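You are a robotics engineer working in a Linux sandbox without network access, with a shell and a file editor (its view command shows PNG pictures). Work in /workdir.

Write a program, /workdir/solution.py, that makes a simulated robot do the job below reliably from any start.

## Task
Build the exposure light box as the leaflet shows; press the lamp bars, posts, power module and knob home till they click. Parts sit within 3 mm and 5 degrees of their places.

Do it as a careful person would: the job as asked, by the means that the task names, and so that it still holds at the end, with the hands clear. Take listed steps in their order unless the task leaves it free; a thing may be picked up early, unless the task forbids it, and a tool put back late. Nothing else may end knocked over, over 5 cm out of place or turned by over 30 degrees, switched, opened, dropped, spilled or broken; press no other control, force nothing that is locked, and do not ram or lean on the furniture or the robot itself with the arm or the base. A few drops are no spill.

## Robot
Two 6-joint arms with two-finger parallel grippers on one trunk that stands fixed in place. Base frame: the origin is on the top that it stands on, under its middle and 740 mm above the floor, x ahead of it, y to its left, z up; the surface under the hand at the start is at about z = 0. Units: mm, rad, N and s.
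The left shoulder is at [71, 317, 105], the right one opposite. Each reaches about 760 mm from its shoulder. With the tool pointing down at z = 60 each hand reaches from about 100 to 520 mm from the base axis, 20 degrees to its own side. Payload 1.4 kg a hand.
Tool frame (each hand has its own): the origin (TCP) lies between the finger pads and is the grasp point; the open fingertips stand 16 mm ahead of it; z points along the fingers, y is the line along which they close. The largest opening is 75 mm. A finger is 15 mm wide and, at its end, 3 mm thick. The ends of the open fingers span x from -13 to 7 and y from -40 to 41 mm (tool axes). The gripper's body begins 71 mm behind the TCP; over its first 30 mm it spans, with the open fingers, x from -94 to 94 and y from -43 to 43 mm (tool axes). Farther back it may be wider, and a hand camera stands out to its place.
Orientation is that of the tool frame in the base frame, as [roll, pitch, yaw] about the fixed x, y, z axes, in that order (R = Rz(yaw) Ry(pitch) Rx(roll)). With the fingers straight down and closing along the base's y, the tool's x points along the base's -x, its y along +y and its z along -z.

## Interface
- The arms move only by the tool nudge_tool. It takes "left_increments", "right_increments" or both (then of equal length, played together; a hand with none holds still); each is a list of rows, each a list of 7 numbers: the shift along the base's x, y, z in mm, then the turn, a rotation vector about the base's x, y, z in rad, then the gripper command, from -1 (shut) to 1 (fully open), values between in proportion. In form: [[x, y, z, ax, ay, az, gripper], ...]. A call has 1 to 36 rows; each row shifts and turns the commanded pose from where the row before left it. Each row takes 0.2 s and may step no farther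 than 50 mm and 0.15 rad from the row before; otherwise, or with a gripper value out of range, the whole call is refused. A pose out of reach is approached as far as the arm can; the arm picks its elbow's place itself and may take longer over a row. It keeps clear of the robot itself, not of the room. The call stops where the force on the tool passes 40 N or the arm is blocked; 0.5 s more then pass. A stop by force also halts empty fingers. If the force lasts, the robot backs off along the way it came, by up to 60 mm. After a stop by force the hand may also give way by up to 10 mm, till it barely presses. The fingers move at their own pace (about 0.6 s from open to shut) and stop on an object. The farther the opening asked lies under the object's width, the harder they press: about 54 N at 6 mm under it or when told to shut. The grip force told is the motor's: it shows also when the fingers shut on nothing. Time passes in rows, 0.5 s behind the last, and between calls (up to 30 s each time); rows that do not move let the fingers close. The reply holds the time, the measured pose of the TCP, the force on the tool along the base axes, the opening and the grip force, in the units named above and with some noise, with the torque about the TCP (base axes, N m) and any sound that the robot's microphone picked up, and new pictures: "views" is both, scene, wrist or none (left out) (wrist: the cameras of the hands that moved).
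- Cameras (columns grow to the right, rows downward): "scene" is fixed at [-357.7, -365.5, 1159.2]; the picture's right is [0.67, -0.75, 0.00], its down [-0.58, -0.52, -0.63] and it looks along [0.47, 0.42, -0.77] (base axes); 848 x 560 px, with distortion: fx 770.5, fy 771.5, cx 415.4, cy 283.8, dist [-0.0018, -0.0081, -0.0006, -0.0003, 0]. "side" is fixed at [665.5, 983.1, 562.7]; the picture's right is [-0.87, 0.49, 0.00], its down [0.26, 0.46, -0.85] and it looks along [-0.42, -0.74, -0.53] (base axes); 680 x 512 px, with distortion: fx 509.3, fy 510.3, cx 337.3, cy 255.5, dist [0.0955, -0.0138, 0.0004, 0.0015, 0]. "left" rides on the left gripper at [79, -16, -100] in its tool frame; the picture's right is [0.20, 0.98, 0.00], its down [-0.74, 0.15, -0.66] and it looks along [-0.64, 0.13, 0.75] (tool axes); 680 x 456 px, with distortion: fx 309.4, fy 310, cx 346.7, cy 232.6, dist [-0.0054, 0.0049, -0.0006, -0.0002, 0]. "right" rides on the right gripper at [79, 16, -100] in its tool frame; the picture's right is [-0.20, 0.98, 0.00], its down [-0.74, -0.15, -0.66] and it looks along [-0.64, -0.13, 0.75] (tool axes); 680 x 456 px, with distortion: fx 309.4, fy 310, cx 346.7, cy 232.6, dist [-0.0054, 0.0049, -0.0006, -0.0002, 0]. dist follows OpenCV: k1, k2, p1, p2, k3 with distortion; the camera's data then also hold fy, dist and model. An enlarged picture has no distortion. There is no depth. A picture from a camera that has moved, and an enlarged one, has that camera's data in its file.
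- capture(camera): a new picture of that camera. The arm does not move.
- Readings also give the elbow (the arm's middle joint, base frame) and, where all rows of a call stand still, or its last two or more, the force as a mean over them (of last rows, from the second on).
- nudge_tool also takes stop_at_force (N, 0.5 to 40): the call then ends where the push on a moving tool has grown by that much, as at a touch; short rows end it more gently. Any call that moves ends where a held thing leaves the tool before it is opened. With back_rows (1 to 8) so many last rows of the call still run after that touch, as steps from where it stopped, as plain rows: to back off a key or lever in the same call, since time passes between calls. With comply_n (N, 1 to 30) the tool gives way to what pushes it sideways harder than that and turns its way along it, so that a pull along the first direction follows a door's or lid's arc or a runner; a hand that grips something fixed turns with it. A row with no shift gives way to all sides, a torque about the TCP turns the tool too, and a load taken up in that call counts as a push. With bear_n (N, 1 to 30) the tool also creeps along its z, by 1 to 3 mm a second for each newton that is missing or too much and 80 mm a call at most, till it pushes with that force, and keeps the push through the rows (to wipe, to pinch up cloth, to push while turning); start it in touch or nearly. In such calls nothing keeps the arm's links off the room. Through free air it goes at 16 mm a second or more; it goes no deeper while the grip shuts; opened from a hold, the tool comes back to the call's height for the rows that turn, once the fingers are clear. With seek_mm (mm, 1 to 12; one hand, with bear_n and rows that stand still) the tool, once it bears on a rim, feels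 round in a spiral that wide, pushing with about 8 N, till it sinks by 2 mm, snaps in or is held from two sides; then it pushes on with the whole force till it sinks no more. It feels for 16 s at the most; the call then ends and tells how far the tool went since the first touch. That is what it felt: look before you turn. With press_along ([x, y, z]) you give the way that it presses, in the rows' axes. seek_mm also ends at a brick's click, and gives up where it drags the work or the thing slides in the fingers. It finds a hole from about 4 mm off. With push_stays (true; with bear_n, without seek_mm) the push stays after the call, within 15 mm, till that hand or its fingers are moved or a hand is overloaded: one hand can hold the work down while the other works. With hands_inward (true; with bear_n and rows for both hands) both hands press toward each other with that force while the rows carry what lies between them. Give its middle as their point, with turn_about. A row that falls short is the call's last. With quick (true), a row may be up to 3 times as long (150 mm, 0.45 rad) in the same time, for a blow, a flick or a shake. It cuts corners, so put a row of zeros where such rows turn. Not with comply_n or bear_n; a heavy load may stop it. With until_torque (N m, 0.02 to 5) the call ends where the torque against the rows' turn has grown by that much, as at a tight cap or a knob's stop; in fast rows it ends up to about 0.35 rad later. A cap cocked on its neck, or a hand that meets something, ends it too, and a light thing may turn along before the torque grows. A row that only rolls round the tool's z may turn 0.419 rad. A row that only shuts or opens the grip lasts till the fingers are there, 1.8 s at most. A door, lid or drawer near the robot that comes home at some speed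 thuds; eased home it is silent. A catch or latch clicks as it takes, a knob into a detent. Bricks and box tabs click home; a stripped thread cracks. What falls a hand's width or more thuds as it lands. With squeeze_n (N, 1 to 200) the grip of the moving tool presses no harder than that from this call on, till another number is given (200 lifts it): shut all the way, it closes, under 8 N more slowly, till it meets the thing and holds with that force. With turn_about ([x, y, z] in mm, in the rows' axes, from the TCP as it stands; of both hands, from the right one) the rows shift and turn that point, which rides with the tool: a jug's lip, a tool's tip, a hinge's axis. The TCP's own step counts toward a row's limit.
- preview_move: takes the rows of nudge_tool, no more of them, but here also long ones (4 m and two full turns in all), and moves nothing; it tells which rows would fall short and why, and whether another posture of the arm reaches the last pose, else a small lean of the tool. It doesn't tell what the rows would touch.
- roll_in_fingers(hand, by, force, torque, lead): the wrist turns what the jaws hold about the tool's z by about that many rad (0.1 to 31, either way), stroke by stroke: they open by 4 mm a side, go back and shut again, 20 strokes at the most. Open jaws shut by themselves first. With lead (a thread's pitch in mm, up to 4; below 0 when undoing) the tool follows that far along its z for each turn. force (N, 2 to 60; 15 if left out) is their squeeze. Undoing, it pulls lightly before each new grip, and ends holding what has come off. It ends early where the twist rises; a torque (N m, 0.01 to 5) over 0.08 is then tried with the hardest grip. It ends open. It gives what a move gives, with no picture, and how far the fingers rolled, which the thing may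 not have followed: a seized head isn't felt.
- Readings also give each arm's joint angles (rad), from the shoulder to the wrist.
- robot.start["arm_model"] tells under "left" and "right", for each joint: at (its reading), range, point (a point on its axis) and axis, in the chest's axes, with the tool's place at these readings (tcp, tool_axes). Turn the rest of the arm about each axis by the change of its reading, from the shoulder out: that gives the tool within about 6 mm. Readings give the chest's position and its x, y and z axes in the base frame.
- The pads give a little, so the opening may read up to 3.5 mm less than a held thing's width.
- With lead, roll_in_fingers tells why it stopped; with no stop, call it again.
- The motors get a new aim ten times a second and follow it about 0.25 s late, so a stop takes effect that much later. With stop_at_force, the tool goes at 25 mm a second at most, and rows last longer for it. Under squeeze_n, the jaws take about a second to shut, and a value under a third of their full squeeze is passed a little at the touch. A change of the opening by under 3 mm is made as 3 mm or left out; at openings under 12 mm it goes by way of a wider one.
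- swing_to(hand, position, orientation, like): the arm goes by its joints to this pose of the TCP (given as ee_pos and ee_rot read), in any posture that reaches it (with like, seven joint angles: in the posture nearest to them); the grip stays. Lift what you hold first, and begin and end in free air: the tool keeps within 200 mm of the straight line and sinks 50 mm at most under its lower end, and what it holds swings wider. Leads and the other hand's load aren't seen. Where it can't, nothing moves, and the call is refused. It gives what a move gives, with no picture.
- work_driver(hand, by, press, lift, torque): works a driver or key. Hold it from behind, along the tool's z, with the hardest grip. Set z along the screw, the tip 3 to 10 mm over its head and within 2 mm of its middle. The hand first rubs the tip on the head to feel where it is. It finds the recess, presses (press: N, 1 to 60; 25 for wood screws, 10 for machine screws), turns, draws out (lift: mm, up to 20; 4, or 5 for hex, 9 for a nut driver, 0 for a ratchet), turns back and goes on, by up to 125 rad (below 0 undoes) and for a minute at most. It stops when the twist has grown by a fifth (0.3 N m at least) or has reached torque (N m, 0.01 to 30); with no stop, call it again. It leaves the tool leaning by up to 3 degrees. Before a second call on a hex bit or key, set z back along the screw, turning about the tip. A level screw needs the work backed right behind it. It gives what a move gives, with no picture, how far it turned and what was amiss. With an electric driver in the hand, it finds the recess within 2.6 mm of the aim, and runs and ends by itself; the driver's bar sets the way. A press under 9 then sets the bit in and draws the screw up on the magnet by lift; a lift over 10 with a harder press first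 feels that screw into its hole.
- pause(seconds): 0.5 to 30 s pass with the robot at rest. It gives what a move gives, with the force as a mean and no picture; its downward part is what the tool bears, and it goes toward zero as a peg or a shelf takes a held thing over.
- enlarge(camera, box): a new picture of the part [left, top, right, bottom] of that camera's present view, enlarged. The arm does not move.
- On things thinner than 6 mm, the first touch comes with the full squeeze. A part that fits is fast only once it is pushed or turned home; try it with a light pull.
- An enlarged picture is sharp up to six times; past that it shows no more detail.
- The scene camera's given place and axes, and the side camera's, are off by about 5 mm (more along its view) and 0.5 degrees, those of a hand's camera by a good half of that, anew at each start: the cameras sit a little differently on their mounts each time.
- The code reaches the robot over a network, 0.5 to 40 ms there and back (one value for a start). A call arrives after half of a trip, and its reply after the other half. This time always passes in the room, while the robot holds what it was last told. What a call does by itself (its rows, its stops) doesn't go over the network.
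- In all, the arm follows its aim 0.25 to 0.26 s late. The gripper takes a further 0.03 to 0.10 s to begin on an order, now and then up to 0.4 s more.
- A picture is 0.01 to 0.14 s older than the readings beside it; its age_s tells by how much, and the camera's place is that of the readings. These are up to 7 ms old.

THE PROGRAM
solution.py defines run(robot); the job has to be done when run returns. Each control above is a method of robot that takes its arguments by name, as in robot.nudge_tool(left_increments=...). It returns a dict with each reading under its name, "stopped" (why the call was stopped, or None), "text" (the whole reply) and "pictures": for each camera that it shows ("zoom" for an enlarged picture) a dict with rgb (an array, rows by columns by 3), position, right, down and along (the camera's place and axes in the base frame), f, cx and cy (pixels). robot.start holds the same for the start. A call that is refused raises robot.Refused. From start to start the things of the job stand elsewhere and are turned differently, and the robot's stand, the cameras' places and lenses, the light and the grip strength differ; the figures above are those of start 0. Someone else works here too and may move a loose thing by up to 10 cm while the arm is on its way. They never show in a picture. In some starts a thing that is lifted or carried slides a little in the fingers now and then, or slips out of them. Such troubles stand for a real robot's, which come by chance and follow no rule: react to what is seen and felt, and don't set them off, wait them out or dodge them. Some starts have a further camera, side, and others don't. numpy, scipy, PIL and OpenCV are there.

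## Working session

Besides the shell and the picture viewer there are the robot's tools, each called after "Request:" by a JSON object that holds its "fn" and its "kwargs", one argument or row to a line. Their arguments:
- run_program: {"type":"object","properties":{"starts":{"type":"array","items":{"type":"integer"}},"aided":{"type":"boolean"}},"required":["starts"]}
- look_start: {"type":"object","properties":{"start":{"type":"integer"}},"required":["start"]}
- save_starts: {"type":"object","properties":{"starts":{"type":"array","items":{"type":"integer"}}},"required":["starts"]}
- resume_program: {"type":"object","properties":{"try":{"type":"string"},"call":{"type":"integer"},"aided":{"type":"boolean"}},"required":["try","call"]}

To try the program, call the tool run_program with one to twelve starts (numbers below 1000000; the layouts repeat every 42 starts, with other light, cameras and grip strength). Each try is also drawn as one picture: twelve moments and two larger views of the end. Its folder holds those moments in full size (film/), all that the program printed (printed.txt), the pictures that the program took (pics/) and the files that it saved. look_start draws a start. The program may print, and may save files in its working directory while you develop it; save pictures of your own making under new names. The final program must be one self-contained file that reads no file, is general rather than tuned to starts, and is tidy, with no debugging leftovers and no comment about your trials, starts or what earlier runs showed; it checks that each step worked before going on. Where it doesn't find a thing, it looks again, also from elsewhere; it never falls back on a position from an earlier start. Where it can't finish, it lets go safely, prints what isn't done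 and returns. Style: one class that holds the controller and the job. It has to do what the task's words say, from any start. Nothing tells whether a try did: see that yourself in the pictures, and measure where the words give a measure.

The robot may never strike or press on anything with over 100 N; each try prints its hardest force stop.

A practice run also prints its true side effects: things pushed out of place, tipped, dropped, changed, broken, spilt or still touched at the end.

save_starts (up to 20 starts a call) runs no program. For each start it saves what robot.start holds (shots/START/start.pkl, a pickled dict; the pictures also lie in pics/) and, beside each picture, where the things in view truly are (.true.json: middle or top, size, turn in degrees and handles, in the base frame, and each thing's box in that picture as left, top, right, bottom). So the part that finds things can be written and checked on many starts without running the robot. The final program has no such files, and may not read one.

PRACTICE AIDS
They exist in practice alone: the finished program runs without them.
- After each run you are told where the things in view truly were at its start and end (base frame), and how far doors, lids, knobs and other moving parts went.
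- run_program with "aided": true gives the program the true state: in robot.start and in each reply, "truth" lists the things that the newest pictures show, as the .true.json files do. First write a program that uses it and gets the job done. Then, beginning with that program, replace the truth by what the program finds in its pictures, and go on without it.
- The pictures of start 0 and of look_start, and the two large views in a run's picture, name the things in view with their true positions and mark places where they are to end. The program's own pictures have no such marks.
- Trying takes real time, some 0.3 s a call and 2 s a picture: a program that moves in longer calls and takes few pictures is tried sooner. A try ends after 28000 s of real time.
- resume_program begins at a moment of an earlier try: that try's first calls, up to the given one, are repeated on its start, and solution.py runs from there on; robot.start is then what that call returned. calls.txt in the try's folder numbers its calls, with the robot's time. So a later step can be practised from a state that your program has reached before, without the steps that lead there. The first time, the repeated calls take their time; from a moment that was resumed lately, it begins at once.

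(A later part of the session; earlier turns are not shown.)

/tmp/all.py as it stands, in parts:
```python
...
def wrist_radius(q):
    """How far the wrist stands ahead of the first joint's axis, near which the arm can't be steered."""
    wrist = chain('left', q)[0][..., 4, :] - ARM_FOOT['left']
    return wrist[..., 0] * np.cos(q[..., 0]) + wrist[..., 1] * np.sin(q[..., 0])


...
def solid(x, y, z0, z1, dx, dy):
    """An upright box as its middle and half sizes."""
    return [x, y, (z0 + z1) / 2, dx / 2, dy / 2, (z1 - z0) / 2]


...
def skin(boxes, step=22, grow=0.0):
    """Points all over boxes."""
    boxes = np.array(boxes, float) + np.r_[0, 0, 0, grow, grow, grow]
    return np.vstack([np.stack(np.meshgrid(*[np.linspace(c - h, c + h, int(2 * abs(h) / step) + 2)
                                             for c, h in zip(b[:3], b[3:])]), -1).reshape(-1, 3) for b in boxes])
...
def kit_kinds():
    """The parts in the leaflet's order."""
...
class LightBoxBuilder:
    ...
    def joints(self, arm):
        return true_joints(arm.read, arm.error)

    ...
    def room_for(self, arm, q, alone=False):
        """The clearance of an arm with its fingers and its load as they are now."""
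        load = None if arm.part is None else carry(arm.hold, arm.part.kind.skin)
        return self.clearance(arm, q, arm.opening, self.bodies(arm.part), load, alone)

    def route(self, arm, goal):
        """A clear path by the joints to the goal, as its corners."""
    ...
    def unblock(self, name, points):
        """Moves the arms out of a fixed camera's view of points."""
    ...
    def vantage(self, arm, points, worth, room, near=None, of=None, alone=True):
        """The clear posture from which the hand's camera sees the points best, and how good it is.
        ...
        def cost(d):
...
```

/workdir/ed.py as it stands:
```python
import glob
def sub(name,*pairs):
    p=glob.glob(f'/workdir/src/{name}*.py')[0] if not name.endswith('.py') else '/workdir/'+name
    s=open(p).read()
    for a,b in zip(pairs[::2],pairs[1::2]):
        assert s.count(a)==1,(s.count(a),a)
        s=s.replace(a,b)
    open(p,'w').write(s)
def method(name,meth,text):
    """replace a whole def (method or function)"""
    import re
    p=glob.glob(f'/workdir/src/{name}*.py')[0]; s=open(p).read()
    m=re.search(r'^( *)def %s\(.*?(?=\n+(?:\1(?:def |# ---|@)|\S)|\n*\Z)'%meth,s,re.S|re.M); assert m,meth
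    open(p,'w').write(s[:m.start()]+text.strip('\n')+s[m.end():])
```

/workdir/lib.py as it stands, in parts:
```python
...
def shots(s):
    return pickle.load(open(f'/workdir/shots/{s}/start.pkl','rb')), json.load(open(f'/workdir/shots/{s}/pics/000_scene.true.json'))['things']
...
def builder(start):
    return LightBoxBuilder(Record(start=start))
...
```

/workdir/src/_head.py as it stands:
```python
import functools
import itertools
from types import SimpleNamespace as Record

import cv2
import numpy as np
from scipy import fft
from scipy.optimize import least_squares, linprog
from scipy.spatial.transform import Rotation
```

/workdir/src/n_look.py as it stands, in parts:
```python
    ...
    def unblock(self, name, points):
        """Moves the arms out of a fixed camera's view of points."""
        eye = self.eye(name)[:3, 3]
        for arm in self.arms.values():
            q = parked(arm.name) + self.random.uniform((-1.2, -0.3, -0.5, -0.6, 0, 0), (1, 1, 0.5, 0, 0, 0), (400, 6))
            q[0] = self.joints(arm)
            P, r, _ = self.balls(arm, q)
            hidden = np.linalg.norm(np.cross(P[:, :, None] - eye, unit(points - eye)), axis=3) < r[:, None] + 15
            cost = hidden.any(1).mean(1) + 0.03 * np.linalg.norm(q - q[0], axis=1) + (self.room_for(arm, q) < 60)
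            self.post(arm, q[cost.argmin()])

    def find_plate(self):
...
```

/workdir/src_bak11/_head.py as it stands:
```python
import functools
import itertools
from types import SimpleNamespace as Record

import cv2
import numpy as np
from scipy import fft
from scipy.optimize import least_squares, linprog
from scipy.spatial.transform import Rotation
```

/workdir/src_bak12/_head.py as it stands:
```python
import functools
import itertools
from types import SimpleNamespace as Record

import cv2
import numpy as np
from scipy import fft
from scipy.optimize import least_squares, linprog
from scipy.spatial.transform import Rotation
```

View /workdir/runs/035_start131/film.png

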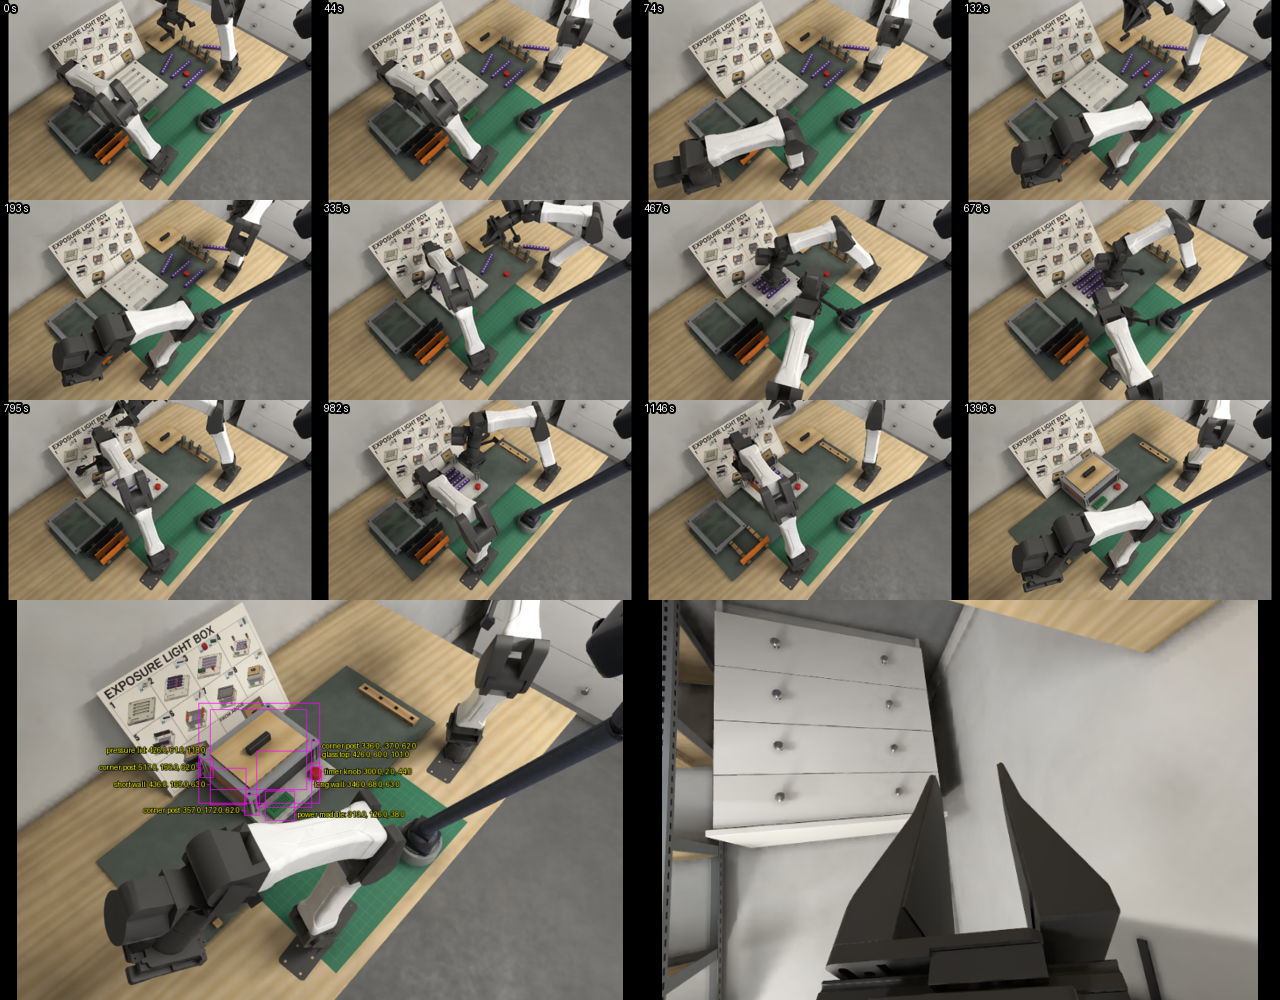

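```bash
cd /workdir && sed -i 's/k=next(k for k in b.kinds if k.name==t\[.name.\]); c=/k=next((k for k in b.kinds if k.name==t["name"]),None)\n        if k is None: continue\n        c=/' lib.py && sed -n 105,122p lib.py; cat tend.py; for s in 131 47 171 155 149 152; do echo == $s; grep -n -B2 -A2 "travel:" runs/035_start$s/trace.txt | cut -c1-170 | head -60; done
```

```text
_logs={}; _pickle=pickle
def logged(run):
    if run not in _logs: _logs.clear(); _logs[run]={l[0]:l for l in load(run)}
    return _logs[run]
def kit_from_seats(b,L):
    A=[];B=[]
    for t in {(t['name'],*t['centre']):t for n in sorted(L)[-150:] for t in L[n][3].get('truth') or []}.values():
        k=next((k for k in b.kinds if k.name==t["name"]),None)
        if k is None: continue
        c=carry(b.K,t['centre'])
        for s in k.seats:
            if k.clicks and np.linalg.norm(carry(s,k.middle)-c)<3.5: A.append(t['centre'][0]+1j*t['centre'][1]); B.append(s[0,3]+1j*s[1,3])
    if len(A)<5: return b.K
    A,B=np.array(A),np.array(B); y=np.angle(((B-B.mean())*(A-A.mean()).conj()).sum()); o=B.mean()-A.mean()*np.exp(1j*y); return flat(o.real,o.imag,0,y)
_rec=open('/workdir/rec.py').read(); exec(_rec[_rec.index('def told'):]); _R=Record(n=0,truth=None)
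def replay(run,n):
    """builder as at picture call n (state from the checkpoint before); pictures come from the log"""
# final truth of each run against the seats
from lib import *
import sys
kinds={k.name:k for k in kit_kinds()}
for run in sys.argv[1:]:
    run=run.replace('runs/',''); L=logged(run); cps=sorted(int(f.split('_')[-1][:-3]) for f in glob.glob(f'runs/{run}/state_*.gz'))
    b=restore(None,run,cps[-1]); K=kit_from_seats(b,L); last={}
    for n in sorted(L):
        for t in L[n][3].get('truth') or []:
            k=kinds[t['name']]; mid=k.middle.copy(); mid[2]=t['size'][2]/2
            for i,s in enumerate(k.seats):
                d=carry(K,t['centre'])-carry(s,mid); m=360/len(k.turns)
                if np.linalg.norm(d)<9: last[k.name,i]=(np.linalg.norm(d),abs((t['yaw']+np.degrees(heading(K)-heading(s))+m/2)%m-m/2)*(m>20),t['tilt'])
    print(run,len(last),'worst',np.max(list(last.values()),0).round(1),[(k,np.round(v,1).tolist()) for k,v in last.items() if v[0]>2.2 or v[1]>2 or v[2]>2])
== 131
1-[1 t0] plate scene 0.66 [417.88  57.96  -1.02] -95.58
2-[2 t0] plate side 0.65 [423.89  47.91   0.18] -95.79
3:[2 t0] travel: no clear way for the left arm
4:[3 t11] travel: no clear way for the left arm
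5-[6 t14] plate scene 0.66 [418.5   57.25  -2.29] -95.56
6:[6 t14] travel: no clear way for the left arm
7:[6 t14] travel: no clear way for the left arm
8-[9 t21] plate side 0.78 [435.5   66.47  -7.34] -96.03
9-[9 t21] scan left 0 1.0 1.0
10:[9 t21] travel: no clear way for the left arm
11:[10 t28] travel: no clear way for the left arm
12-[13 t30] plate scene 0.66 [417.82  58.02  -0.92] -95.59
13:[13 t30] travel: no clear way for the left arm
14:[13 t30] travel: no clear way for the left arm
15-[16 t37] plate side 0.77 [424.52  49.35  -0.19] -95.85
16-[16 t37] scan left 0 1.0 1.0
17:[16 t37] travel: no clear way for the left arm
18:[17 t44] travel: no clear way for the left arm
19-[20 t46] plate scene 0.66 [418.58  57.21  -2.38] -95.55
20:[20 t46] travel: no clear way for the left arm
21:[20 t46] travel: no clear way for the left arm
22-[23 t52] plate side 0.78 [433.93  64.32  -6.42] -95.97
23-[23 t52] scan left 0 1.0 1.0
24:[23 t52] travel: no clear way for the left arm
25:[24 t57] travel: no clear way for the left arm
26-[27 t59] plate scene 0.66 [418.73  56.97  -2.8 ] -95.56
27:[27 t59] travel: no clear way for the left arm
28:[27 t59] travel: no clear way for the left arm
29:[28 t63] travel: no clear way for the right arm
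30:[29 t66] travel: no clear way for the right arm
31-[31 t68] plate side 0.76 [434.16  64.52  -6.52] -95.95
32-[31 t68] scan left 0 1.0 1.0
--
51-[69 t157] right [ 0.    0.47 -0.08 -2.77 -0.58 -0.86] [-0.    0.03  0.02  0.19  0.27  0.05] [ 0.36 -2.07  3.07] [-0.13 -0.09 -0.1 ] [-6.13 -4.21  2.46] [-0.25 -0.75  0
52-[73 t164] scene 0.98 [ 1.1   1.5  -6.4  -0.58 -0.2   0.01]
53:[74 t166] travel: no clear way for the right arm
54:[75 t167] travel: no clear way for the right arm
55-[77 t168] side 0.91 [-4.85 10.65 -4.54 -0.04 -0.16 -0.02]
56-[83 t168] scan left 0.08 0.39 1.0
--
97-[145 t288] CP
98-[145 t288] plan lamp bar 2.67 [(left [250.0 -210.0 9.0] 30 5.7 [0 0 0]) (left [0.0 18.0 33.0] 30 2.4 0.0)]
99:[146 t290] travel: no clear way for the left arm
100-[153 t301] sight 0.95 0.88 [(left 246 0.96 [-0.7 -0.5 -0.6]) (side 28 0.94 [0.0 0 0.0])] reg [(side [0.0 0.1 0.0] 16) (left [0.0 0 0.0] 0)] moved [-0.3 0 -0.2 -0.5 0 
101-[155 t304] at grasp [ 0.45  1.54 -0.42]
--
123-[209 t365] CP
124-[209 t365] plan lamp bar 0.85 [(right [0.0 -18.0 33.0] 20 3.3 0.0)]
125:[209 t365] travel: no clear way for the right arm
126-[217 t382] hold 15.0 [0.74 0.74 0.74] 0.87 [(side 177 0.72 [0.1 -0.1 0.0]) (right 179 0.94 [0.0 0 -0.0]) (left 231 0.63 [0.0 0 0.1]) (scene 49 0.63 [0 0 -0.0])] reg [
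127-[224 t387] hold 15.0 [0.75 0.75 0.75] 0.86 [(side 180 0.72 [0.2 -0.2 -0.0]) (right 178 0.93 [0.0 0 0.0]) (left 234 0.66 [0.0 0 0.0]) (scene 71 0.7 [0 0.1 0.0])] reg [
--
158-[298 t469] CP
159-[298 t469] plan power module 1.5 [(left [-55.0 -195.0 9.0] 0 12.3 [0 0 0]) (left [-55.0 -120.0 33.0] 0 4.8 0.0)]
160:[298 t469] travel: no clear way for the left arm
161-[301 t481] inspect power module [57 0 0 9] 0.97 0.84 [(left 221 0.97 [0 0 0.1])] moved [-0.3 -0.3 0.6 0.3 0.2 0.1] true ([0.1 -0.4 1.1] 0.4 0)
162-[301 t481] CP
--
174-[337 t563] CP
175-[337 t563] plan power module 1.74 [(right [-57.0 -195.0 10.0] 20 10.9 [0 0 0]) (right [-55.0 -120.0 33.0] 20 3.4 0.0)]
== 47
19-[36 t91] right [ 0.    0.42  0.16 -2.62 -0.53 -0.93] [ 0.    0.03 -0.01  0.17  0.33  0.13] [1.9  2.23 0.31] [-0.48  0.12  0.04] [-11.01  -9.71   1.54] [-0.14 -0.91  0.
20-[40 t100] scene 0.98 [-4.92  4.2  -7.06 -0.03 -0.31  0.16]
21:[41 t101] travel: no clear way for the right arm
22:[41 t101] travel: no clear way for the right arm
23-[43 t102] side 0.78 [-13.55   7.28  -6.01   0.06  -0.18   0.21]
24:[44 t105] travel: no clear way for the right arm
25:[44 t105] travel: no clear way for the right arm
26-[46 t106] side 0.77 [-14.72   7.87  -6.38   0.08  -0.17   0.2 ]
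27-[49 t106] scan left 0.09 0.54 1.0
--
46-[71 t177] CP
47-[71 t177] plan lamp bar 2.77 [(left [250.0 -122.0 9.0] 30 5.7 [0 0 0]) (left [0.0 54.0 33.0] 30 2.4 0.0)]
48:[71 t177] travel: no clear way for the left arm
49-[75 t211] inspect lamp bar [90 2 21 26] 0.93 0.89 [(left 239 0.91 [-1.1 0 2.0]) (scene 139 0.97 [0.3 0 -0.2])] moved [-0.1 0 0.7 0.2 0.1 0.1] true ([-0.3 0.5 0.9] 0.4 
50-[75 t211] CP
--
88-[162 t333] CP
89-[162 t333] plan lamp bar 0.84 [(right [0.0 18.0 33.0] 30 2.7 0.0)]
90:[162 t333] travel: no clear way for the right arm
91-[168 t348] hold 14.6 [0.89] 0.87 [(left 242 0.87 [-0.1 0 0.3]) (right 150 0.92 [0.0 -0.1 -0.1])] reg [(left [-0.2 -1.2 0.7] 78) (right [-0.7 -0.5 1.4] 175)] moved [0.6
92-[173 t352] hold 14.6 [0.87] 0.86 [(left 237 0.83 [0.1 0.2 -0.1]) (right 148 0.95 [0.0 -0.1 -0.1])] reg [(left [-0.4 -1.1 0.9] 73) (right [-0.7 -0.3 1.6] 169)] moved [0
--
155-[306 t573] CP
156-[306 t573] plan power module 1.5 [(left [-55.0 -195.0 9.0] 0 12.2 [0 0 0]) (left [-55.0 -120.0 33.0] 0 4.8 0.0)]
157:[306 t573] travel: no clear way for the left arm
158-[310 t584] inspect power module [116 -28 -2 26] 0.97 0.91 [(scene 227 0.97 [0.1 0.1 0.0]) (left 217 0.98 [-0.1 -0.1 0.2])] moved [-0.1 -0.1 0.1 0.3 0.1 0.0] true ([-0
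159-[310 t584] CP
--
187-[371 t660] CP
188-[371 t660] plan timer knob 0.49 [(right [70.0 -120.0 46.0] 12 6.4 0.0)]
189:[371 t660] travel: no clear way for the right arm
190-[378 t674] hold 28.3 [0.8 0.77 0.77] 0.86 [(right 65 0.8 [0 0 -0.1]) (left 22 0.86 [0.0 0 0.1]) (scene 9 0.72 [0 0 0.1])] reg [(scene [-0.3 -0.2 0.4] 105) (left [0.5 
191-[384 t678] hold 28.3 [0.81 0.79 0.79] 0.89 [(right 66 0.81 [0 0 -0.2]) (left 19 0.95 [0 0 0.1]) (scene 9 0.66 [0.0 0 0.0])] reg [(scene [-0.2 -0.3 0.4] 109) (left [0.
--
201-[403 t704] CP
202-[403 t704] plan corner post 2.08 [(left [396.0 -178.0 11.0] 50 3.4 [0 0 0]) (left [-105.0 80.0 33.0] 50 14.2 0.0)]
203:[403 t704] travel: no clear way for the left arm
204-[407 t713] inspect corner post [85] 0.86 0.96 [(left 244 0.92 [1.6 -0.9 0.9]) (scene 187 0.79 [-0.4 0.2 0.2])] moved [-0.1 0 0.7 0.2 0.4 0.0] true ([0.4 -0.4 0.5] 0.4
205-[407 t713] CP
--
252-[510 t845] CP
253-[510 t845] plan corner post 0.44 [(right [-105.0 -80.0 33.0] 40 20.7 0.0)]
254:[510 t845] travel: no clear way for the right arm
255-[517 t861] hold 19.2 [0.66 0.66 0.66] 0.65 [(right 211 0.62 [-0.1 0.1 -0.0]) (left 193 0.68 [0.1 0 -0.1]) (scene 43 0.78 [0.0 0 0.0])] reg [(scene [-0.3 0.2 0.4] 85) 
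256-[523 t866] hold 19.2 [0.63 0.63 0.63] 0.49 [(right 203 0.59 [0 0 -0.0]) (left 190 0.65 [0.1 0 -0.1]) (scene 59 0.72 [0.0 0.1 0.0])] reg [(scene [-0.2 0.1 0.5] 83) (le
--
316-[653 t1045] CP
317-[653 t1045] plan long wall 0.55 [(left [0.0 -80.0 93.0] 20 25.2 0.0)]
318:[653 t1045] travel: no clear way for the left arm
319-[660 t1064] hold 3.1 [0.84 0.84 0.84] 0.71 [(scene 176 0.73 [0.1 0 0.2]) (right 115 0.95 [0.0 0 -0.0]) (left 90 0.95 [0 0 -0.0])] reg [(scene [-0.3 -0.1 0.5] 187) (le
320-[666 t1069] hold 3.1 [0.84 0.84 0.84] 0.63 [(scene 158 0.75 [0.0 0 0.0]) (right 101 0.94 [0 0 0.0]) (left 89 0.9 [0 0.1 0.0])] reg [(scene [-0.3 0.1 0.5] 156) (left [
--
358-[758 t1176] CP
359-[758 t1176] plan short wall 0.53 [(left [105.0 0 93.0] 30 33.4 0.0)]
360:[758 t1176] travel: no clear way for the left arm
361-[764 t1193] hold 2.9 [0.81 0.81 0.81] 0.91 [(right 278 0.76 [0.1 0 0.1]) (left 122 0.94 [-0.1 0 -0.1])] reg [(left [-0.9 -1.2 -0.7] 245) (right [-0.4 0.2 0.8] 303)] m
362-[769 t1197] hold 2.9 [0.8 0.81 0.81] 0.9 [(right 281 0.76 [0.1 0 0.1]) (left 124 0.91 [-0.1 0 -0.1])] reg [(left [-2.1 0.3 0.3] 241) (right [-0.5 0.2 0.7] 253)] moved
--
419-[910 t1354] CP
420-[910 t1354] plan pressure lid 0.48 [(right [0.0 0 109.0] 40 17.7 0.0)]
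== 171
1-[1 t0] plate scene 0.77 [414.27 333.98  -9.57] -84.31
2-[2 t0] plate side 0.77 [417.24 313.31   0.34] -85.3
3:[2 t0] travel: no clear way for the left arm
4:[3 t13] travel: no clear way for the left arm
5-[6 t16] plate scene 0.75 [415.   333.41 -10.25] -84.26
6-[9 t24] plate side 0.76 [417.51 313.18   0.23] -85.31
--
9-[15 t37] plate side 0.77 [417.55 313.1    0.2 ] -85.3
10-[15 t37] scan left 0 1.0 1.0
11:[15 t37] travel: no clear way for the left arm
12:[15 t37] travel: no clear way for the left arm
13-[18 t43] plate scene 0.8 [412.83 335.08  -8.46] -84.41
14:[18 t43] travel: no clear way for the left arm
15:[18 t43] travel: no clear way for the left arm
16-[21 t49] plate side 0.78 [416.65 313.68   0.64] -85.3
17-[21 t49] scan left 0 1.0 1.0
--
75-[135 t270] CP
76-[135 t270] plan lamp bar 2.13 [(left [250.0 -122.0 10.0] 0 8.3 [0 0 0]) (left [0.0 18.0 33.0] 0 2.8 0.0)]
77:[135 t270] travel: no clear way for the left arm
78-[139 t284] inspect lamp bar [45 8 9 2] 0.92 0.96 [(left 185 0.93 [1.1 -0.5 0.7]) (scene 8 0.86 [0 0 -0.0])] moved [-0.3 0 -0.2 0.9 0 -0.2] true ([-0.2 -0.1 0.3] -0.4 0
79-[139 t284] CP
--
95-[181 t338] CP
96-[181 t338] plan lamp bar 2.57 [(left [354.0 -164.0 10.0] 0 2.4 [0 0 0]) (left [0.0 -18.0 33.0] 0 2.8 0.0)]
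97:[181 t338] travel: no clear way for the left arm
98-[186 t350] inspect lamp bar [66 25 22 19] 0.72 0.93 [(left 239 0.55 [4.0 -4.6 1.2]) (side 157 0.88 [-0.5 0.4 -0.4]) (scene 153 0.82 [0.0 0.1 0.0])] moved [0.1 -0.2 0.2
99-[186 t350] CP
--
116-[233 t402] CP
117-[233 t402] plan lamp bar 2.82 [(left [499.0 -186.0 -0.0] 30 7.0 [0 0 0]) (left [0.0 -54.0 33.0] 30 2.4 0.0)]
118:[233 t402] travel: no clear way for the left arm
119-[238 t414] inspect lamp bar [119 35 17 28] 0.92 0.8 [(side 189 0.92 [-0.3 0.3 -0.3]) (left 199 0.92 [1.8 -1.1 1.7]) (scene 129 0.92 [-0.1 0.1 -0.1])] moved [0.2 0 0.2
120-[238 t414] CP
--
180-[390 t589] CP
181-[390 t589] plan corner post 1.02 [(left [396.0 -178.0 11.0] 20 18.9 [0 0 0]) (left [-105.0 80.0 33.0] 20 21.4 0.0)]
182:[390 t589] travel: no clear way for the left arm
183-[395 t600] inspect corner post [127] 0.88 0.78 [(left 250 0.82 [2.5 -2.1 0.4]) (side 224 0.93 [0.2 0.4 -0.0]) (scene 134 0.91 [0.0 0.2 -0.1])] moved [-0.3 1.6 -0.8 -0
184-[395 t600] CP
--
203-[444 t658] CP
204-[444 t658] plan corner post 1.05 [(left [396.0 -123.0 11.0] 30 19.5 [0 0 0]) (left [105.0 80.0 33.0] 30 20.9 0.0)]
205:[444 t658] travel: no clear way for the left arm
206-[449 t669] inspect corner post [109] 0.92 0.92 [(left 204 0.9 [2.2 -1.6 0.9]) (side 141 0.96 [-0.1 0.3 -0.2]) (scene 132 0.9 [0.0 0.2 -0.1])] moved [-0.6 1.4 -0.4 0 0
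207-[449 t669] CP
--
226-[498 t726] CP
227-[498 t726] plan corner post 1.08 [(left [396.0 -68.0 11.0] 30 19.5 [0 0 0]) (left [-105.0 -80.0 33.0] 30 20.9 0.0)]
228:[498 t726] travel: no clear way for the left arm
229-[502 t736] inspect corner post [45] 0.8 0.83 [(left 262 0.79 [3.0 -1.2 0.2]) (scene 16 0.92 [0 0.2 0.0])] moved [0.4 1.5 0.1 -0.1 -0.2 -0.2] true ([0.7 1.3 -0.4] -0.3
230-[502 t736] CP
--
247-[547 t791] CP
248-[547 t791] plan corner post 1.34 [(left [395.0 -13.0 11.0] 40 30.5 [0 0 0]) (left [105.0 -80.0 33.0] 40 27.8 0.0)]
249:[547 t791] travel: no clear way for the left arm
250-[551 t802] inspect corner post [50] 0.81 0.9 [(left 249 0.79 [1.5 -1.0 1.5]) (scene 43 0.94 [0.0 0.1 -0.1])] moved [-0.5 0.5 0.1 0 -0.1 -1.0] true ([0.1 0 -0.3] -1.1 
251-[551 t802] CP
--
373-[901 t1186] CP
== 155
18-[36 t84] sight right 0.98 [ 0.7   1.03 -0.41  0.11 -0.12 -0.07] [ 0.53 -0.22  0.23  0.53  0.32 -1.35]
19-[36 t84] right [-0.    0.12 -0.18 -2.92  1.86 -1.72] [0.   0.05 0.02 0.26 0.4  0.18] [-0.06 -1.24  3.3 ] [-0.04  0.15  0.1 ] [-19.7   23.15   0.92] [-0.57 -0.94 -0.62]
20:[37 t90] travel: no clear way for the left arm
21:[37 t90] travel: no clear way for the left arm
22-[40 t92] scene 0.98 [  9.69   8.18 -16.63  -0.5    0.63  -0.15]
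23-[43 t95] side 0.92 [25.23 22.4  -2.37 -0.15  0.09 -0.12]
--
62-[112 t237] CP
63-[112 t237] plan lamp bar 2.14 [(left [218.0 -83.0 9.0] 0 8.1 [0 0 0]) (left [0.0 18.0 33.0] 0 2.8 0.0)]
64:[112 t237] travel: no clear way for the left arm
65-[117 t251] inspect lamp bar [124 16 38 22] 0.96 0.86 [(left 245 0.98 [-0.4 -0.8 1.1]) (side 134 0.96 [0 0.3 -0.0]) (scene 111 0.93 [-0.1 -0.2 0.1])] moved [-0.5 -0.1 -
66-[117 t251] CP
--
85-[166 t313] CP
86-[166 t313] plan lamp bar 2.39 [(left [334.0 -300.0 0.0] 20 7.8 [0 0 0]) (left [0.0 -18.0 33.0] 20 2.9 0.0)]
87:[166 t313] travel: no clear way for the left arm
88-[171 t327] inspect lamp bar [111 40 30 11] 0.93 0.93 [(left 189 0.99 [0.5 -0.4 1.8]) (side 119 0.98 [-0.4 0.7 -0.4]) (scene 160 0.83 [0.1 -0.5 -0.1])] moved [-0.6 0.4 
89-[171 t327] CP
--
106-[218 t382] CP
107-[218 t382] plan lamp bar 3.09 [(left [465.0 -125.0 7.0] 37 11.4 [0 0 0]) (left [0.0 -54.0 33.0] 40 2.0 0.0)]
108:[218 t382] travel: no clear way for the left arm
109-[223 t392] inspect lamp bar [63 22 11 28] 0.88 0.73 [(left 234 0.9 [-0.4 0.5 1.9]) (scene 50 0.82 [0.3 -0.5 0.0]) (side 21 0.84 [-0.7 0.7 -0.8])] moved [-1.7 0.9 -0.3
110-[223 t392] CP
--
151-[323 t518] CP
152-[323 t518] plan timer knob 1.38 [(left [144.0 -367.0 -0.0] 1 5.8 [0 0 0]) (left [70.0 -120.0 46.0] 0 7.3 0.0)]
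153:[324 t521] travel: no clear way for the left arm
154-[332 t535] sight 0.88 0.99 [(side 48 0.91 [-0.2 0.5 -0.1]) (left 79 0.86 [0.7 0 0.8]) (scene 40 0.9 [0.1 -0.4 -0.2])] reg [(scene [0.0 0 0.0] 0) (side [0.0 0 0.0] 0) 
155-[334 t538] at grasp [ 0.04 -0.89 -0.28]
--
171-[373 t585] CP
172-[373 t585] plan corner post 1.02 [(left [394.0 -177.0 11.0] 20 18.9 [0 0 0]) (left [-105.0 80.0 33.0] 20 21.4 0.0)]
173:[373 t585] travel: no clear way for the left arm
174-[377 t598] inspect corner post [39] 0.76 0.82 [(left 252 0.75 [1.8 -0.6 -0.9]) (scene 19 0.91 [-0.1 0.3 0.1])] moved [0.8 0.2 -0.2 -0.2 0.5 -0.1] true ([0.6 0.2 -0.8]
175-[377 t598] CP
--
192-[420 t654] CP
193-[420 t654] plan corner post 1.06 [(left [394.0 -122.0 11.0] 30 19.5 [0 0 0]) (left [105.0 80.0 33.0] 30 20.9 0.0)]
194:[420 t654] travel: no clear way for the left arm
195-[423 t665] inspect corner post [41] 0.8 0.56 [(left 248 0.8 [2.0 0 -0.5])] moved [1.6 -0.1 -0.3 -0.1 0.1 -0.1] true ([1.7 -0.2 -0.9] -0.6 0)
196-[423 t665] CP
--
214-[467 t721] CP
215-[467 t721] plan corner post 1.09 [(left [395.0 -67.0 11.0] 30 19.5 [0 0 0]) (left [-105.0 -80.0 33.0] 30 20.9 0.0)]
216:[467 t721] travel: no clear way for the left arm
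217-[470 t730] inspect corner post [40] 0.79 0.95 [(left 248 0.8 [2.1 0.1 -0.4])] moved [1.5 0 -0.2 -0.1 0.2 -0.1] true ([1.2 -0.1 -0.8] -0.6 0)
218-[470 t730] CP
--
336-[795 t1102] CP
337-[795 t1102] plan short wall 0.41 [(left [105.0 0 93.0] 20 34.7 0.0)]
338:[796 t1107] travel: the left arm was stopped: row 18 (row 18: the arm would meet the other arm; short by 9.0 mm and 0.017 rad)
339-[804 t1118] hold 3.2 [0.84 0.84 0.84] 0.98 [(side 261 0.8 [0.2 0.1 -0.2]) (scene 238 0.8 [-0.2 -0.1 0.2]) (right 256 0.85 [0.1 0 0.3]) (left 109 0.95 [0.1 0 -0.1])] r
340-[811 t1124] hold 3.2 [0.85 0.85 0.85] 0.98 [(side 255 0.79 [0.0 0 -0.1]) (scene 235 0.8 [-0.2 -0.1 0.1]) (right 249 0.91 [0.1 0 0.3]) (left 118 0.93 [0 0 -0.1])] reg 
--
373-[905 t1218] CP
374-[905 t1218] plan pressure lid 2.08 [(left [254.0 25.0 8.0] 30 15.8 [0 0 0]) (left [0.0 0 109.0] 30 16.9 0.0)]
375:[905 t1218] travel: no clear way for the left arm
376-[910 t1229] inspect pressure lid [128] 0.85 0.84 [(left 299 0.86 [-0.1 0.2 -0.6]) (scene 192 0.83 [-0.1 0.3 -0.7]) (side 183 0.84 [0.8 0.4 0.3])] moved [1.0 -0.6 0.9 
377-[910 t1229] CP
== 149
19-[37 t86] sight right 0.98 [ 0.62  0.32 -1.45  0.03 -0.17 -0.11] [ 0.3  -0.51  0.57  0.33  0.77  1.71]
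20-[37 t86] right [-0.   -0.03  0.2   1.37  1.5  -0.26] [0.   0.02 0.05 0.27 0.63 0.18] [ 3.51 -4.84 -3.29] [-0.28  0.21  0.08] [ 15.24 -29.39   0.72] [-0.24 -0.53 -0.36]
21:[38 t90] travel: no clear way for the left arm
22:[38 t90] travel: no clear way for the left arm
23-[41 t93] scene 0.21 [ 76.7  157.76 -20.36   0.48  -1.33  -0.52]
24:[41 t93] travel: no clear way for the left arm
25:[41 t93] travel: no clear way for the left arm
26-[44 t97] scene 0.21 [ 75.77 238.71 -14.84  -0.27  -2.9   -1.94]
27-[47 t102] side 0.97 [-19.8  -20.58   0.44  -0.09  -0.12  -0.17]
--
80-[131 t261] CP
81-[131 t261] plan lamp bar 2.47 [(left [250.0 -78.0 9.0] 20 8.1 [0 0 0]) (left [0.0 18.0 33.0] 20 2.9 0.0)]
82:[131 t261] travel: no clear way for the left arm
83-[135 t269] inspect lamp bar [52 9 10 4] 0.96 0.94 [(left 194 0.98 [0.7 -1.6 0.7]) (side 10 0.79 [0.0 0.1 -0.0])] moved [-0.3 -0.1 0.4 -0.2 0.2 -0.1] true ([-0.2 0.3 0.
84-[135 t269] CP
--
103-[177 t322] CP
104-[177 t322] plan lamp bar 2.53 [(left [304.0 -230.0 9.0] 12 8.7 [0 0 0]) (left [0.0 -18.0 33.0] 10 3.5 0.0)]
105:[177 t322] travel: no clear way for the left arm
106-[181 t333] inspect lamp bar [91 30 24 20] 0.93 0.89 [(left 248 0.97 [0.2 -1.3 0.3]) (side 135 0.86 [0 0.1 0.0])] moved [-1.1 0.6 0.3 -1.7 0.3 -0.6] true ([-1.2 -0.3 0
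107-[181 t333] CP
--
132-[241 t409] CP
133-[241 t409] plan lamp bar 1.37 [(right [0.0 -54.0 33.0] 30 0.9 0.0)]
134:[241 t409] travel: no clear way for the right arm
135-[248 t426] hold 15.0 [0.78 0.78 0.78] 0.82 [(left 240 0.74 [0.0 -0.1 0.1]) (right 169 0.87 [0.0 0 -0.1]) (side 151 0.74 [0 0.1 -0.1])] reg [(side [-0.5 -0.1 0.3] 178)
136-[254 t431] hold 15.0 [0.79 0.78 0.79] 0.82 [(left 245 0.74 [0.0 -0.1 0.1]) (right 172 0.87 [0.0 0 -0.0]) (side 151 0.77 [0 0.1 0.0])] reg [(side [-0.5 -0.1 0.4] 189) 
--
147-[274 t458] sight 0.92 0.86 [(right 200 0.98 [0 0 -0.1]) (left 204 0.9 [0 -0.1 0.1]) (side 114 0.86 [0.0 0 0.0])] reg [(side [-0.5 -0.1 0.3] 248) (left [0.7 -0.2 -0.9]
148-[274 t458] SEATED lamp bar False [-0.2 0.1 1.2 0.8 0 -0.3]
149:[275 t461] travel: no clear way for the left arm
150-[281 t477] poke left 1.81 [ -0.16 -54.25  53.21] [ -0.  -0. -11.] [0.2 1.2 2.5 0.2 0 0.0] 4.23
151-[282 t478]   press 8.0 [-0.8 -0.1 -1.2 -0.2 0.3 0.1] [1.4 0.5 9.5] 
--
178-[336 t554] CP
179-[336 t554] plan timer knob 1.34 [(left [144.0 -285.0 0.0] 9 5.7 [0 0 0]) (left [70.0 -120.0 46.0] 10 6.5 0.0)]
180:[336 t554] travel: no clear way for the left arm
181-[340 t566] inspect timer knob [24 -12 -9 -17 -14 3] 0.87 0.99 [(left 82 0.87 [0.9 -0.5 -0.3]) (side 37 0.91 [0.0 0 -0.0])] moved [0.6 0 -0.1 -0.4 -0.5 0.0] true ([0.1
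182-[340 t566] CP
--
200-[383 t619] CP
201-[383 t619] plan corner post 1.32 [(left [395.0 -178.0 11.0] 40 19.3 [0 0 0]) (left [-105.0 80.0 33.0] 40 20.5 0.0)]
202:[383 t619] travel: no clear way for the left arm
203-[387 t628] inspect corner post [67] 0.84 0.85 [(left 241 0.81 [1.7 -1.7 -0.2]) (side 123 0.9 [0.0 0.2 -0.0])] moved [-0.3 0.9 -0.3 -0.2 0.2 0.0] true ([-0.6 0.6 -0.5]
204-[387 t628] CP
--
243-[476 t745] CP
244-[476 t745] plan corner post 1.72 [(left [394.0 -123.0 11.0] 40 19.3 [0 0 0]) (left [-105.0 -80.0 33.0] 40 20.5 0.0)]
245:[476 t745] travel: no clear way for the left arm
246-[480 t755] inspect corner post [63] 0.93 0.84 [(left 242 0.94 [2.4 -1.3 -0.9]) (side 21 0.91 [0 0.2 0.0])] moved [0.4 1.3 -0.4 -0.2 -0.1 0.2] true ([-0.4 0.8 -0.7] 0.
247-[480 t755] CP
--
370-[783 t1141] CP
371-[783 t1141] plan short wall 0.39 [(left [105.0 0 93.0] 30 33.7 0.0)]
372:[783 t1141] travel: no clear way for the left arm
373-[790 t1158] hold 3.1 [0.77 0.77 0.77] 0.9 [(right 273 0.71 [0.0 0.1 0.3]) (side 159 0.76 [-0.1 -0.1 -0.0]) (left 116 0.94 [0.0 -0.2 -0.3])] reg [(side [0.7 1.6 -0.3] 
374-[796 t1163] hold 3.1 [0.76 0.76 0.76] 0.92 [(right 276 0.68 [0.1 0.1 0.3]) (side 160 0.76 [-0.1 -0.1 -0.0]) (left 122 0.94 [0.0 -0.1 -0.2])] reg [(side [0.7 1.5 -0.3]
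== 152
1-[1 t0] plate scene 0.29 [759.53 231.35  13.76] 86.58
2-[2 t0] plate side 0.74 [448.28 220.01   5.32] -89.97
3:[2 t0] travel: no clear way for the left arm
4:[3 t13] travel: no clear way for the left arm
5-[6 t15] plate scene 0.27 [793.82 229.36 -22.4 ] 88.79
6-[9 t23] plate side 0.79 [414.46 255.71  23.27] -90.1
--
67-[120 t233] CP
68-[120 t233] plan lamp bar 2.25 [(left [214.0 -119.0 9.0] 10 8.8 [0 0 0]) (left [0.0 18.0 33.0] 10 3.5 0.0)]
69:[120 t233] travel: no clear way for the left arm
70-[124 t245] inspect lamp bar [51 -8 1 3] 0.82 0.89 [(left 237 0.8 [0 -0.2 0.5]) (scene 50 0.97 [0 0 -0.0])] moved [-0.3 -0.2 0.1 -0.6 0.1 0.0] true ([-0.4 -0.3 0.5] 0.5
71-[124 t245] CP
--
91-[173 t298] CP
92-[173 t298] plan lamp bar 2.4 [(left [249.0 -78.0 10.0] 20 8.8 [0 0 0]) (left [0.0 -18.0 33.0] 20 2.9 0.0)]
93:[174 t300] travel: no clear way for the left arm
94-[180 t309] sight 0.92 0.91 [(left 242 0.92 [-0.3 0.3 0.1])] reg [(left [0.0 0 0.0] 0)] moved [-0.3 0.2 0 0.0 0 0.2] sd [1.5 1.5 1.2 0.5 0.4 0.4] true ([-1.1 0.1 0.9] -
95-[182 t313] at grasp [0.56 1.53 1.68]
--
160-[350 t583] CP
161-[350 t583] plan timer knob 1.33 [(left [169.0 -282.0 0.0] 9 5.8 [0 0 0]) (left [70.0 -120.0 46.0] 10 6.5 0.0)]
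162:[350 t583] travel: no clear way for the left arm
163-[354 t592] inspect timer knob [19 -9 -15 -11 -9 1] 0.81 0.99 [(left 83 0.79 [0.9 -0.8 0.2]) (side 25 0.92 [0.0 0 -0.0])] moved [0.2 0.2 0 0.8 -0.8 -0.0] true ([0.1 0.
164-[354 t592] CP
--
182-[397 t648] CP
183-[397 t648] plan corner post 1.21 [(left [394.0 -177.0 11.0] 30 19.5 [0 0 0]) (left [-105.0 80.0 33.0] 30 20.9 0.0)]
184:[397 t648] travel: no clear way for the left arm
185-[401 t660] inspect corner post [52] 0.82 0.76 [(left 195 0.79 [1.7 -2.1 -1.1]) (side 100 0.88 [0 0.2 0.0])] moved [-0.4 0.4 -0.5 -0.1 0.3 -0.3] true ([-0.3 0.5 -0.7] 
186-[401 t660] CP
--
203-[446 t716] CP
204-[446 t716] plan corner post 1.34 [(left [394.0 -122.0 11.0] 40 19.3 [0 0 0]) (left [105.0 80.0 33.0] 40 20.5 0.0)]
205:[446 t716] travel: no clear way for the left arm
206-[450 t725] inspect corner post [53] 0.84 0.94 [(left 185 0.83 [3.2 -1.5 -0.8]) (side 99 0.86 [0 0.2 -0.0])] moved [0.6 1.4 -0.6 0.1 0.1 1.6] true ([-0.2 1.3 -0.8] 1.1
207-[450 t725] CP
--
229-[500 t788] CP
230-[500 t788] plan corner post 1.79 [(left [395.0 -67.0 11.0] 50 19.8 [0 0 0]) (left [-105.0 -80.0 33.0] 50 18.7 0.0)]
231:[501 t789] travel: no clear way for the left arm
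232-[508 t799] sight 0.86 0.98 [(left 189 0.86 [0.9 0.3 0.3]) (side 66 0.87 [0.0 0 -0.0])] reg [(side [-0.7 0.7 0.1] 160) (left [0.0 0 0.0] 0)] moved [0.4 0.8 -0.1 0.1 -0
233-[510 t804] at grasp [0.76 1.66 3.97]
--
347-[820 t1166] CP
348-[820 t1166] plan short wall 0.37 [(left [105.0 0 93.0] 30 33.3 0.0)]
349:[820 t1166] travel: no clear way for the left arm
350-[828 t1182] hold 3.0 [0.82 0.82 0.82] 0.93 [(right 252 0.74 [0.1 -0.1 0.3]) (scene 136 0.97 [-0.2 -0.1 0.1]) (side 129 0.74 [0.1 0 -0.2]) (left 115 0.92 [0.2 0.1 -0.1
351-[835 t1187] hold 3.0 [0.82 0.82 0.82] 0.93 [(right 248 0.75 [0.1 -0.1 0.3]) (left 122 0.91 [0.2 0.2 0.0]) (scene 126 0.98 [-0.1 -0.1 0.0]) (side 127 0.72 [0.1 0 -0.2]
--
381-[922 t1269] CP
382-[922 t1269] plan pressure lid 2.33 [(left [255.0 26.0 8.0] 40 15.3 [0 0 0]) (left [0.0 0 109.0] 40 16.5 0.0)]
383:[922 t1269] travel: no clear way for the left arm
384-[927 t1280] inspect pressure lid [-24] 0.43 0.66 [(left 349 0.47 [1.4 -3.6 0.4]) (scene 204 0.33 [0.1 0 0.2]) (side 59 0.55 [0.0 0.1 0.2])] moved [-0.4 -4.5 -1.5 2.3 
385-[940 t1312] make out pressure lid 5 [(0.88 199 [226.0 13.0 27.0]) (0.25 -133 [253.0 -13.0 27.0]) (0.46 -13 [226.0 44.0 27.0]) (0.88 199 [227.0 13.0 27.0]) (0.88 199 [
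--
388-[950 t1337] CP
389-[950 t1337] plan pressure lid 2.14 [(left [227.0 13.0 8.0] 30 15.7 [0 0 0]) (left [0.0 0 109.0] 30 16.9 0.0)]
390:[950 t1337] travel: no clear way for the left arm
391-[955 t1354] inspect pressure lid [73] 0.83 0.86 [(left 281 0.87 [-0.4 0.6 -0.2]) (scene 79 0.78 [0.0 0 -0.1]) (side 40 0.68 [0 0 -0.1])] moved [0.1 -0.2 0.1 -0.1 0 0.
392-[955 t1354] CP
```

```bash
cd /workdir && python3 tend.py runs/035_*; grep -n "UNEXPLORED\|^MAST\|def parked" -A3 src/[a-e]*.py | head -40; cat > t73.py <<'E'
from lib import *
import lib,sys,time
kk=kit_kinds(); lib.kit_kinds=lambda:kk
for s in map(int,sys.argv[1:]):
    st,_=shots(s); b=builder(st)
    points = skin([solid(430, 0, 0, 0, 340, 340)], 70)[::2]
    for a in b.arms.values():
        print(s,a.name,'room',b.room_for(a,b.joints(a)[None]).round(), b.joints(a).round(2), 'vantage',b.vantage(a,points,lambda q,seen,sight:seen.mean(1),45))
    def post(arm,q):
        try: b.route(arm,q); r='ok'
        except RuntimeError: r='NO'
        print('  post',arm.name,q.round(2),b.room_for(arm,q[None]).round(),wrist_radius(q).round(),r)
    b.post=post
    for n in b.fixed: b.unblock(n,points)
E
python3 t73.py 131 171
```

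```text
035_start131 16 worst [1.5 0.7 0. ] []
035_start149 16 worst [1.4 0.9 0. ] []
src/a_geom.py:203:def parked(hand):
src/a_geom.py-204-    """Joints of an arm that is drawn up and back, and swung out to its own side."""
src/a_geom.py-205-    return np.array([SIDE[hand] * 1.1, -0.35, -0.1, 1.35, 0, 0])
src/a_geom.py-206-
--
src/c_kit.py:13:UNEXPLORED = np.array([solid(0, 0, -40, 80, 3000, 3000), solid(800, 0, 0, 270, 600, 3000)])
src/c_kit.py-14-MEETING_ROOM = solid(320, 0, 100, 340, 300, 300)
src/c_kit.py:15:MAST = np.array([solid(0, 0, 0, 50, 106, 66), solid(0, 0, 0, 50, 72, 100), solid(0, 0, 0, 110, 90, 84),
src/c_kit.py-16-                 solid(-100, 0, 100, 900, 276, 68), solid(-100, 0, 560, 900, 270, 170)])
src/c_kit.py-17-
src/c_kit.py-18-
131 left room [-45.] [-0.01  0.45 -0.2   1.35 -0.   -0.01] vantage (array([-0.01,  0.45, -0.2 ,  1.35, -0.  , -0.01]), 0.0)
131 right room [-24.] [ 0.01  0.46 -0.3   1.45  0.    0.01] vantage (array([ 0.01,  0.46, -0.3 ,  1.45,  0.  ,  0.01]), 0.0)
  post left [ 0.5   0.64 -0.11  0.98  0.    0.  ] [-65.] 424.0 NO
  post right [ 0.01  0.46 -0.3   1.45  0.    0.01] [-24.] 386.0 NO
  post left [-0.01  0.45 -0.2   1.35 -0.   -0.01] [-45.] 385.0 NO
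  post right [-0.31 -0.55 -0.13  1.27  0.    0.  ] [36.] 96.0 ok
171 left room [-33.] [-0.01  0.45 -0.25  1.4  -0.   -0.01] vantage (array([-0.01,  0.45, -0.25,  1.4 , -0.  , -0.01]), 0.0)
171 right room [-27.] [ 0.01  0.46 -0.29  1.43  0.    0.01] vantage (array([ 0.01,  0.46, -0.29,  1.43,  0.  ,  0.01]), 0.0)
  post left [-0.06  0.57 -0.54  1.27  0.    0.  ] [-70.] 429.0 NO
  post right [ 0.01  0.46 -0.29  1.43  0.    0.01] [-27.] 386.0 NO
  post left [ 1.06 -0.48  0.05  1.05  0.    0.  ] [38.] 154.0 ok
  post right [ 0.01  0.46 -0.29  1.43  0.    0.01] [-27.] 386.0 NOTraceback (most recent call last):
  File "/workdir/tend.py", line 10, in <module>
    k=kinds[t['name']]; mid=k.middle.copy(); mid[2]=t['size'][2]/2
      ~~~~~^^^^^^^^^^^
KeyError: 'light box parts board'
```

```bash
cd /workdir && sed -i "s/k=kinds\[t\['name'\]\]; mid/k=kinds.get(t['name'])\n            if k is None: continue\n            mid/" tend.py && python3 - <<'E'
from ed import *
sub('c_kit','UNEXPLORED = np.array([solid(0, 0, -40, 80,','UNEXPLORED = np.array([solid(0, 0, -40, 70,')
sub('n_look',"""            cost = hidden.any(1).mean(1) + 0.03 * np.linalg.norm(q - q[0], axis=1) + (self.room_for(arm, q) < 60)
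            self.post(arm, q[cost.argmin()])
""","""            cramped = (self.room_for(arm, q) < 40) | (wrist_radius(q) < 90)
            self.post(arm, q[(hidden.any(1).mean(1) + 0.03 * np.linalg.norm(q - q[0], axis=1) + cramped).argmin()])
""")
E
python3 t73.py 131 171 152 47; python3 tend.py runs/035_*
```

```text
131 left room [-45.] [-0.01  0.45 -0.2   1.35 -0.   -0.01] vantage (array([-0.12, -0.48,  0.61,  0.98, -0.73,  0.86]), np.float64(0.8511167203025498))
131 right room [-24.] [ 0.01  0.46 -0.3   1.45  0.    0.01] vantage (array([ 0.96, -0.47,  0.2 ,  1.21,  0.07,  0.26]), np.float64(0.8751219418752827))
  post left [ 0.88  0.41 -0.4   1.25  0.    0.  ] [50.] 393.0 ok
  post right [-0.22  0.05 -0.44  1.23  0.    0.  ] [55.] 288.0 ok
  post left [ 0.03  0.08 -0.26  1.28  0.    0.  ] [55.] 304.0 ok
  post right [-0.31 -0.55 -0.13  1.27  0.    0.  ] [46.] 96.0 ok
171 left room [-33.] [-0.01  0.45 -0.25  1.4  -0.   -0.01] vantage (array([-0.12, -0.48,  0.61,  0.98, -0.73,  0.86]), np.float64(0.8509782782221553))
171 right room [-27.] [ 0.01  0.46 -0.29  1.43  0.    0.01] vantage (array([ 0.96, -0.47,  0.2 ,  1.21,  0.07,  0.26]), np.float64(0.875112628198237))
  post left [ 0.04 -0.05 -0.39  0.98  0.    0.  ] [55.] 264.0 ok
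  post right [-0.22  0.05 -0.44  1.23  0.    0.  ] [55.] 288.0 ok
  post left [ 1.06 -0.48  0.05  1.05  0.    0.  ] [48.] 154.0 ok
  post right [-0.17 -0.04 -0.46  1.31  0.    0.  ] [55.] 247.0 ok
152 left room [-41.] [-0.01  0.45 -0.22  1.36 -0.   -0.01] vantage (array([-0.12, -0.48,  0.61,  0.98, -0.73,  0.86]), np.float64(0.851038631602557))
152 right room [-26.] [ 0.01  0.46 -0.3   1.45  0.    0.01] vantage (array([ 0.96, -0.47,  0.2 ,  1.21,  0.07,  0.26]), np.float64(0.8751071377700186))
  post left [ 1.4   0.6  -0.59  0.92  0.    0.  ] [45.] 458.0 ok
  post right [-0.22  0.05 -0.44  1.23  0.    0.  ] [55.] 288.0 ok
  post left [ 1.94 -0.41 -0.31  1.08  0.    0.  ] [50.] 130.0 ok
  post right [-0.17 -0.04 -0.46  1.31  0.    0.  ] [55.] 247.0 ok
47 left room [-45.] [-0.01  0.45 -0.2   1.35 -0.   -0.01] vantage (array([-0.12, -0.48,  0.61,  0.98, -0.73,  0.86]), np.float64(0.8510474765937086))
47 right room [-24.] [ 0.01  0.46 -0.3   1.45  0.    0.01] vantage (array([ 0.96, -0.47,  0.2 ,  1.21,  0.07,  0.26]), np.float64(0.875118065725276))
  post left [ 0.08  0.04 -0.22  1.17  0.    0.  ] [55.] 303.0 ok
  post right [-1.71  0.51 -0.41  1.26  0.    0.  ] [40.] 413.0 ok
  post left [ 0.03  0.08 -0.26  1.28  0.    0.  ] [55.] 304.0 ok
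  post right [-2.29  0.24 -0.29  0.99  0.    0.  ] [53.] 369.0 ok
035_start131 16 worst [1.5 0.7 0. ] []
035_start149 16 worst [1.4 0.9 0. ] []
035_start152 16 worst [1.2 0.6 0. ] []
035_start155 16 worst [1.3 0.6 0. ] []
035_start171 16 worst [1.5 0.1 0. ] []
035_start47 16 worst [1.6 0.7 0. ] []
```

```bash
cd /workdir && grep -n "self.stand\b" src/*.py | cut -c1-160; grep -n "ARM_SPREAD" -A2 src/a_geom.py; echo; grep -n "self.stand =" -B3 src_bak12/n_look.py | cut -c1-160
```

```text
src/m_class.py:13:        self.stand, self.fixtures = np.eye(4), [(np.eye(4), UNEXPLORED)]
src/m_class.py:145:        return [*self.fixtures, (self.stand, MAST), *lying]
src/n_look.py:7:            return self.stand @ self.cameras[name].mount
src/n_look.py:97:            self.stand = back @ self.stand
src/n_look.py:171:        self.stand = inv(flat(*best.pose[:2, 3], 0, heading(best.pose)))
src/n_look.py:173:            arm.stand = self.stand
src/n_look.py:237:        stand = lambda error: nudged(self.stand @ foot, error[18:]) @ inv(foot)
src/n_look.py:253:        for arm in sorted(self.arms.values(), key=lambda a: np.linalg.norm(carry(self.stand, ARM_FOOT[a.name]))):
src/n_look.py:273:                self.cameras[name].mount = inv(fit.pose @ self.stand) @ shot.pose
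src/n_look.py:330:        far = np.min([np.linalg.norm(P - carry(self.stand, foot), axis=1) for foot in ARM_FOOT.values()], 0)
src/o_find.py:55:                 for name, box in p.kind.form.paints if name == colour] + [(self.stand, MAST)]
src/p_plan.py:7:        far = np.min([np.linalg.norm(spots - carry(self.stand, foot), axis=1) for foot in ARM_FOOT.values()], 0)
src/p_plan.py:8:        central, found = np.linalg.norm(spots - self.stand[:3, 3], axis=1), []
src/q_handle.py:184:        outline, feet = carry(part.pose, skin(sort.hull, 12)), carry(self.stand, list(ARM_FOOT.values()))
88:ARM_SPREAD = np.r_[1e-4, 0.012, 0.012, [0.04] * 3, 1e-5, 0.001, 0.001, [0.006] * 3, [3.0] * 3, [0.005] * 3,
89-                   12, 12, 3, 0.008, 0.018, 0.02]
90-

118-        found = next((fit for fit in fits() if fit.share > 0.72), None)
119-        if found is None:
120-            raise RuntimeError('the base plate was not found')
121:        self.stand = inv(flat(*found.pose[:2, 3], 0, heading(found.pose)))
```

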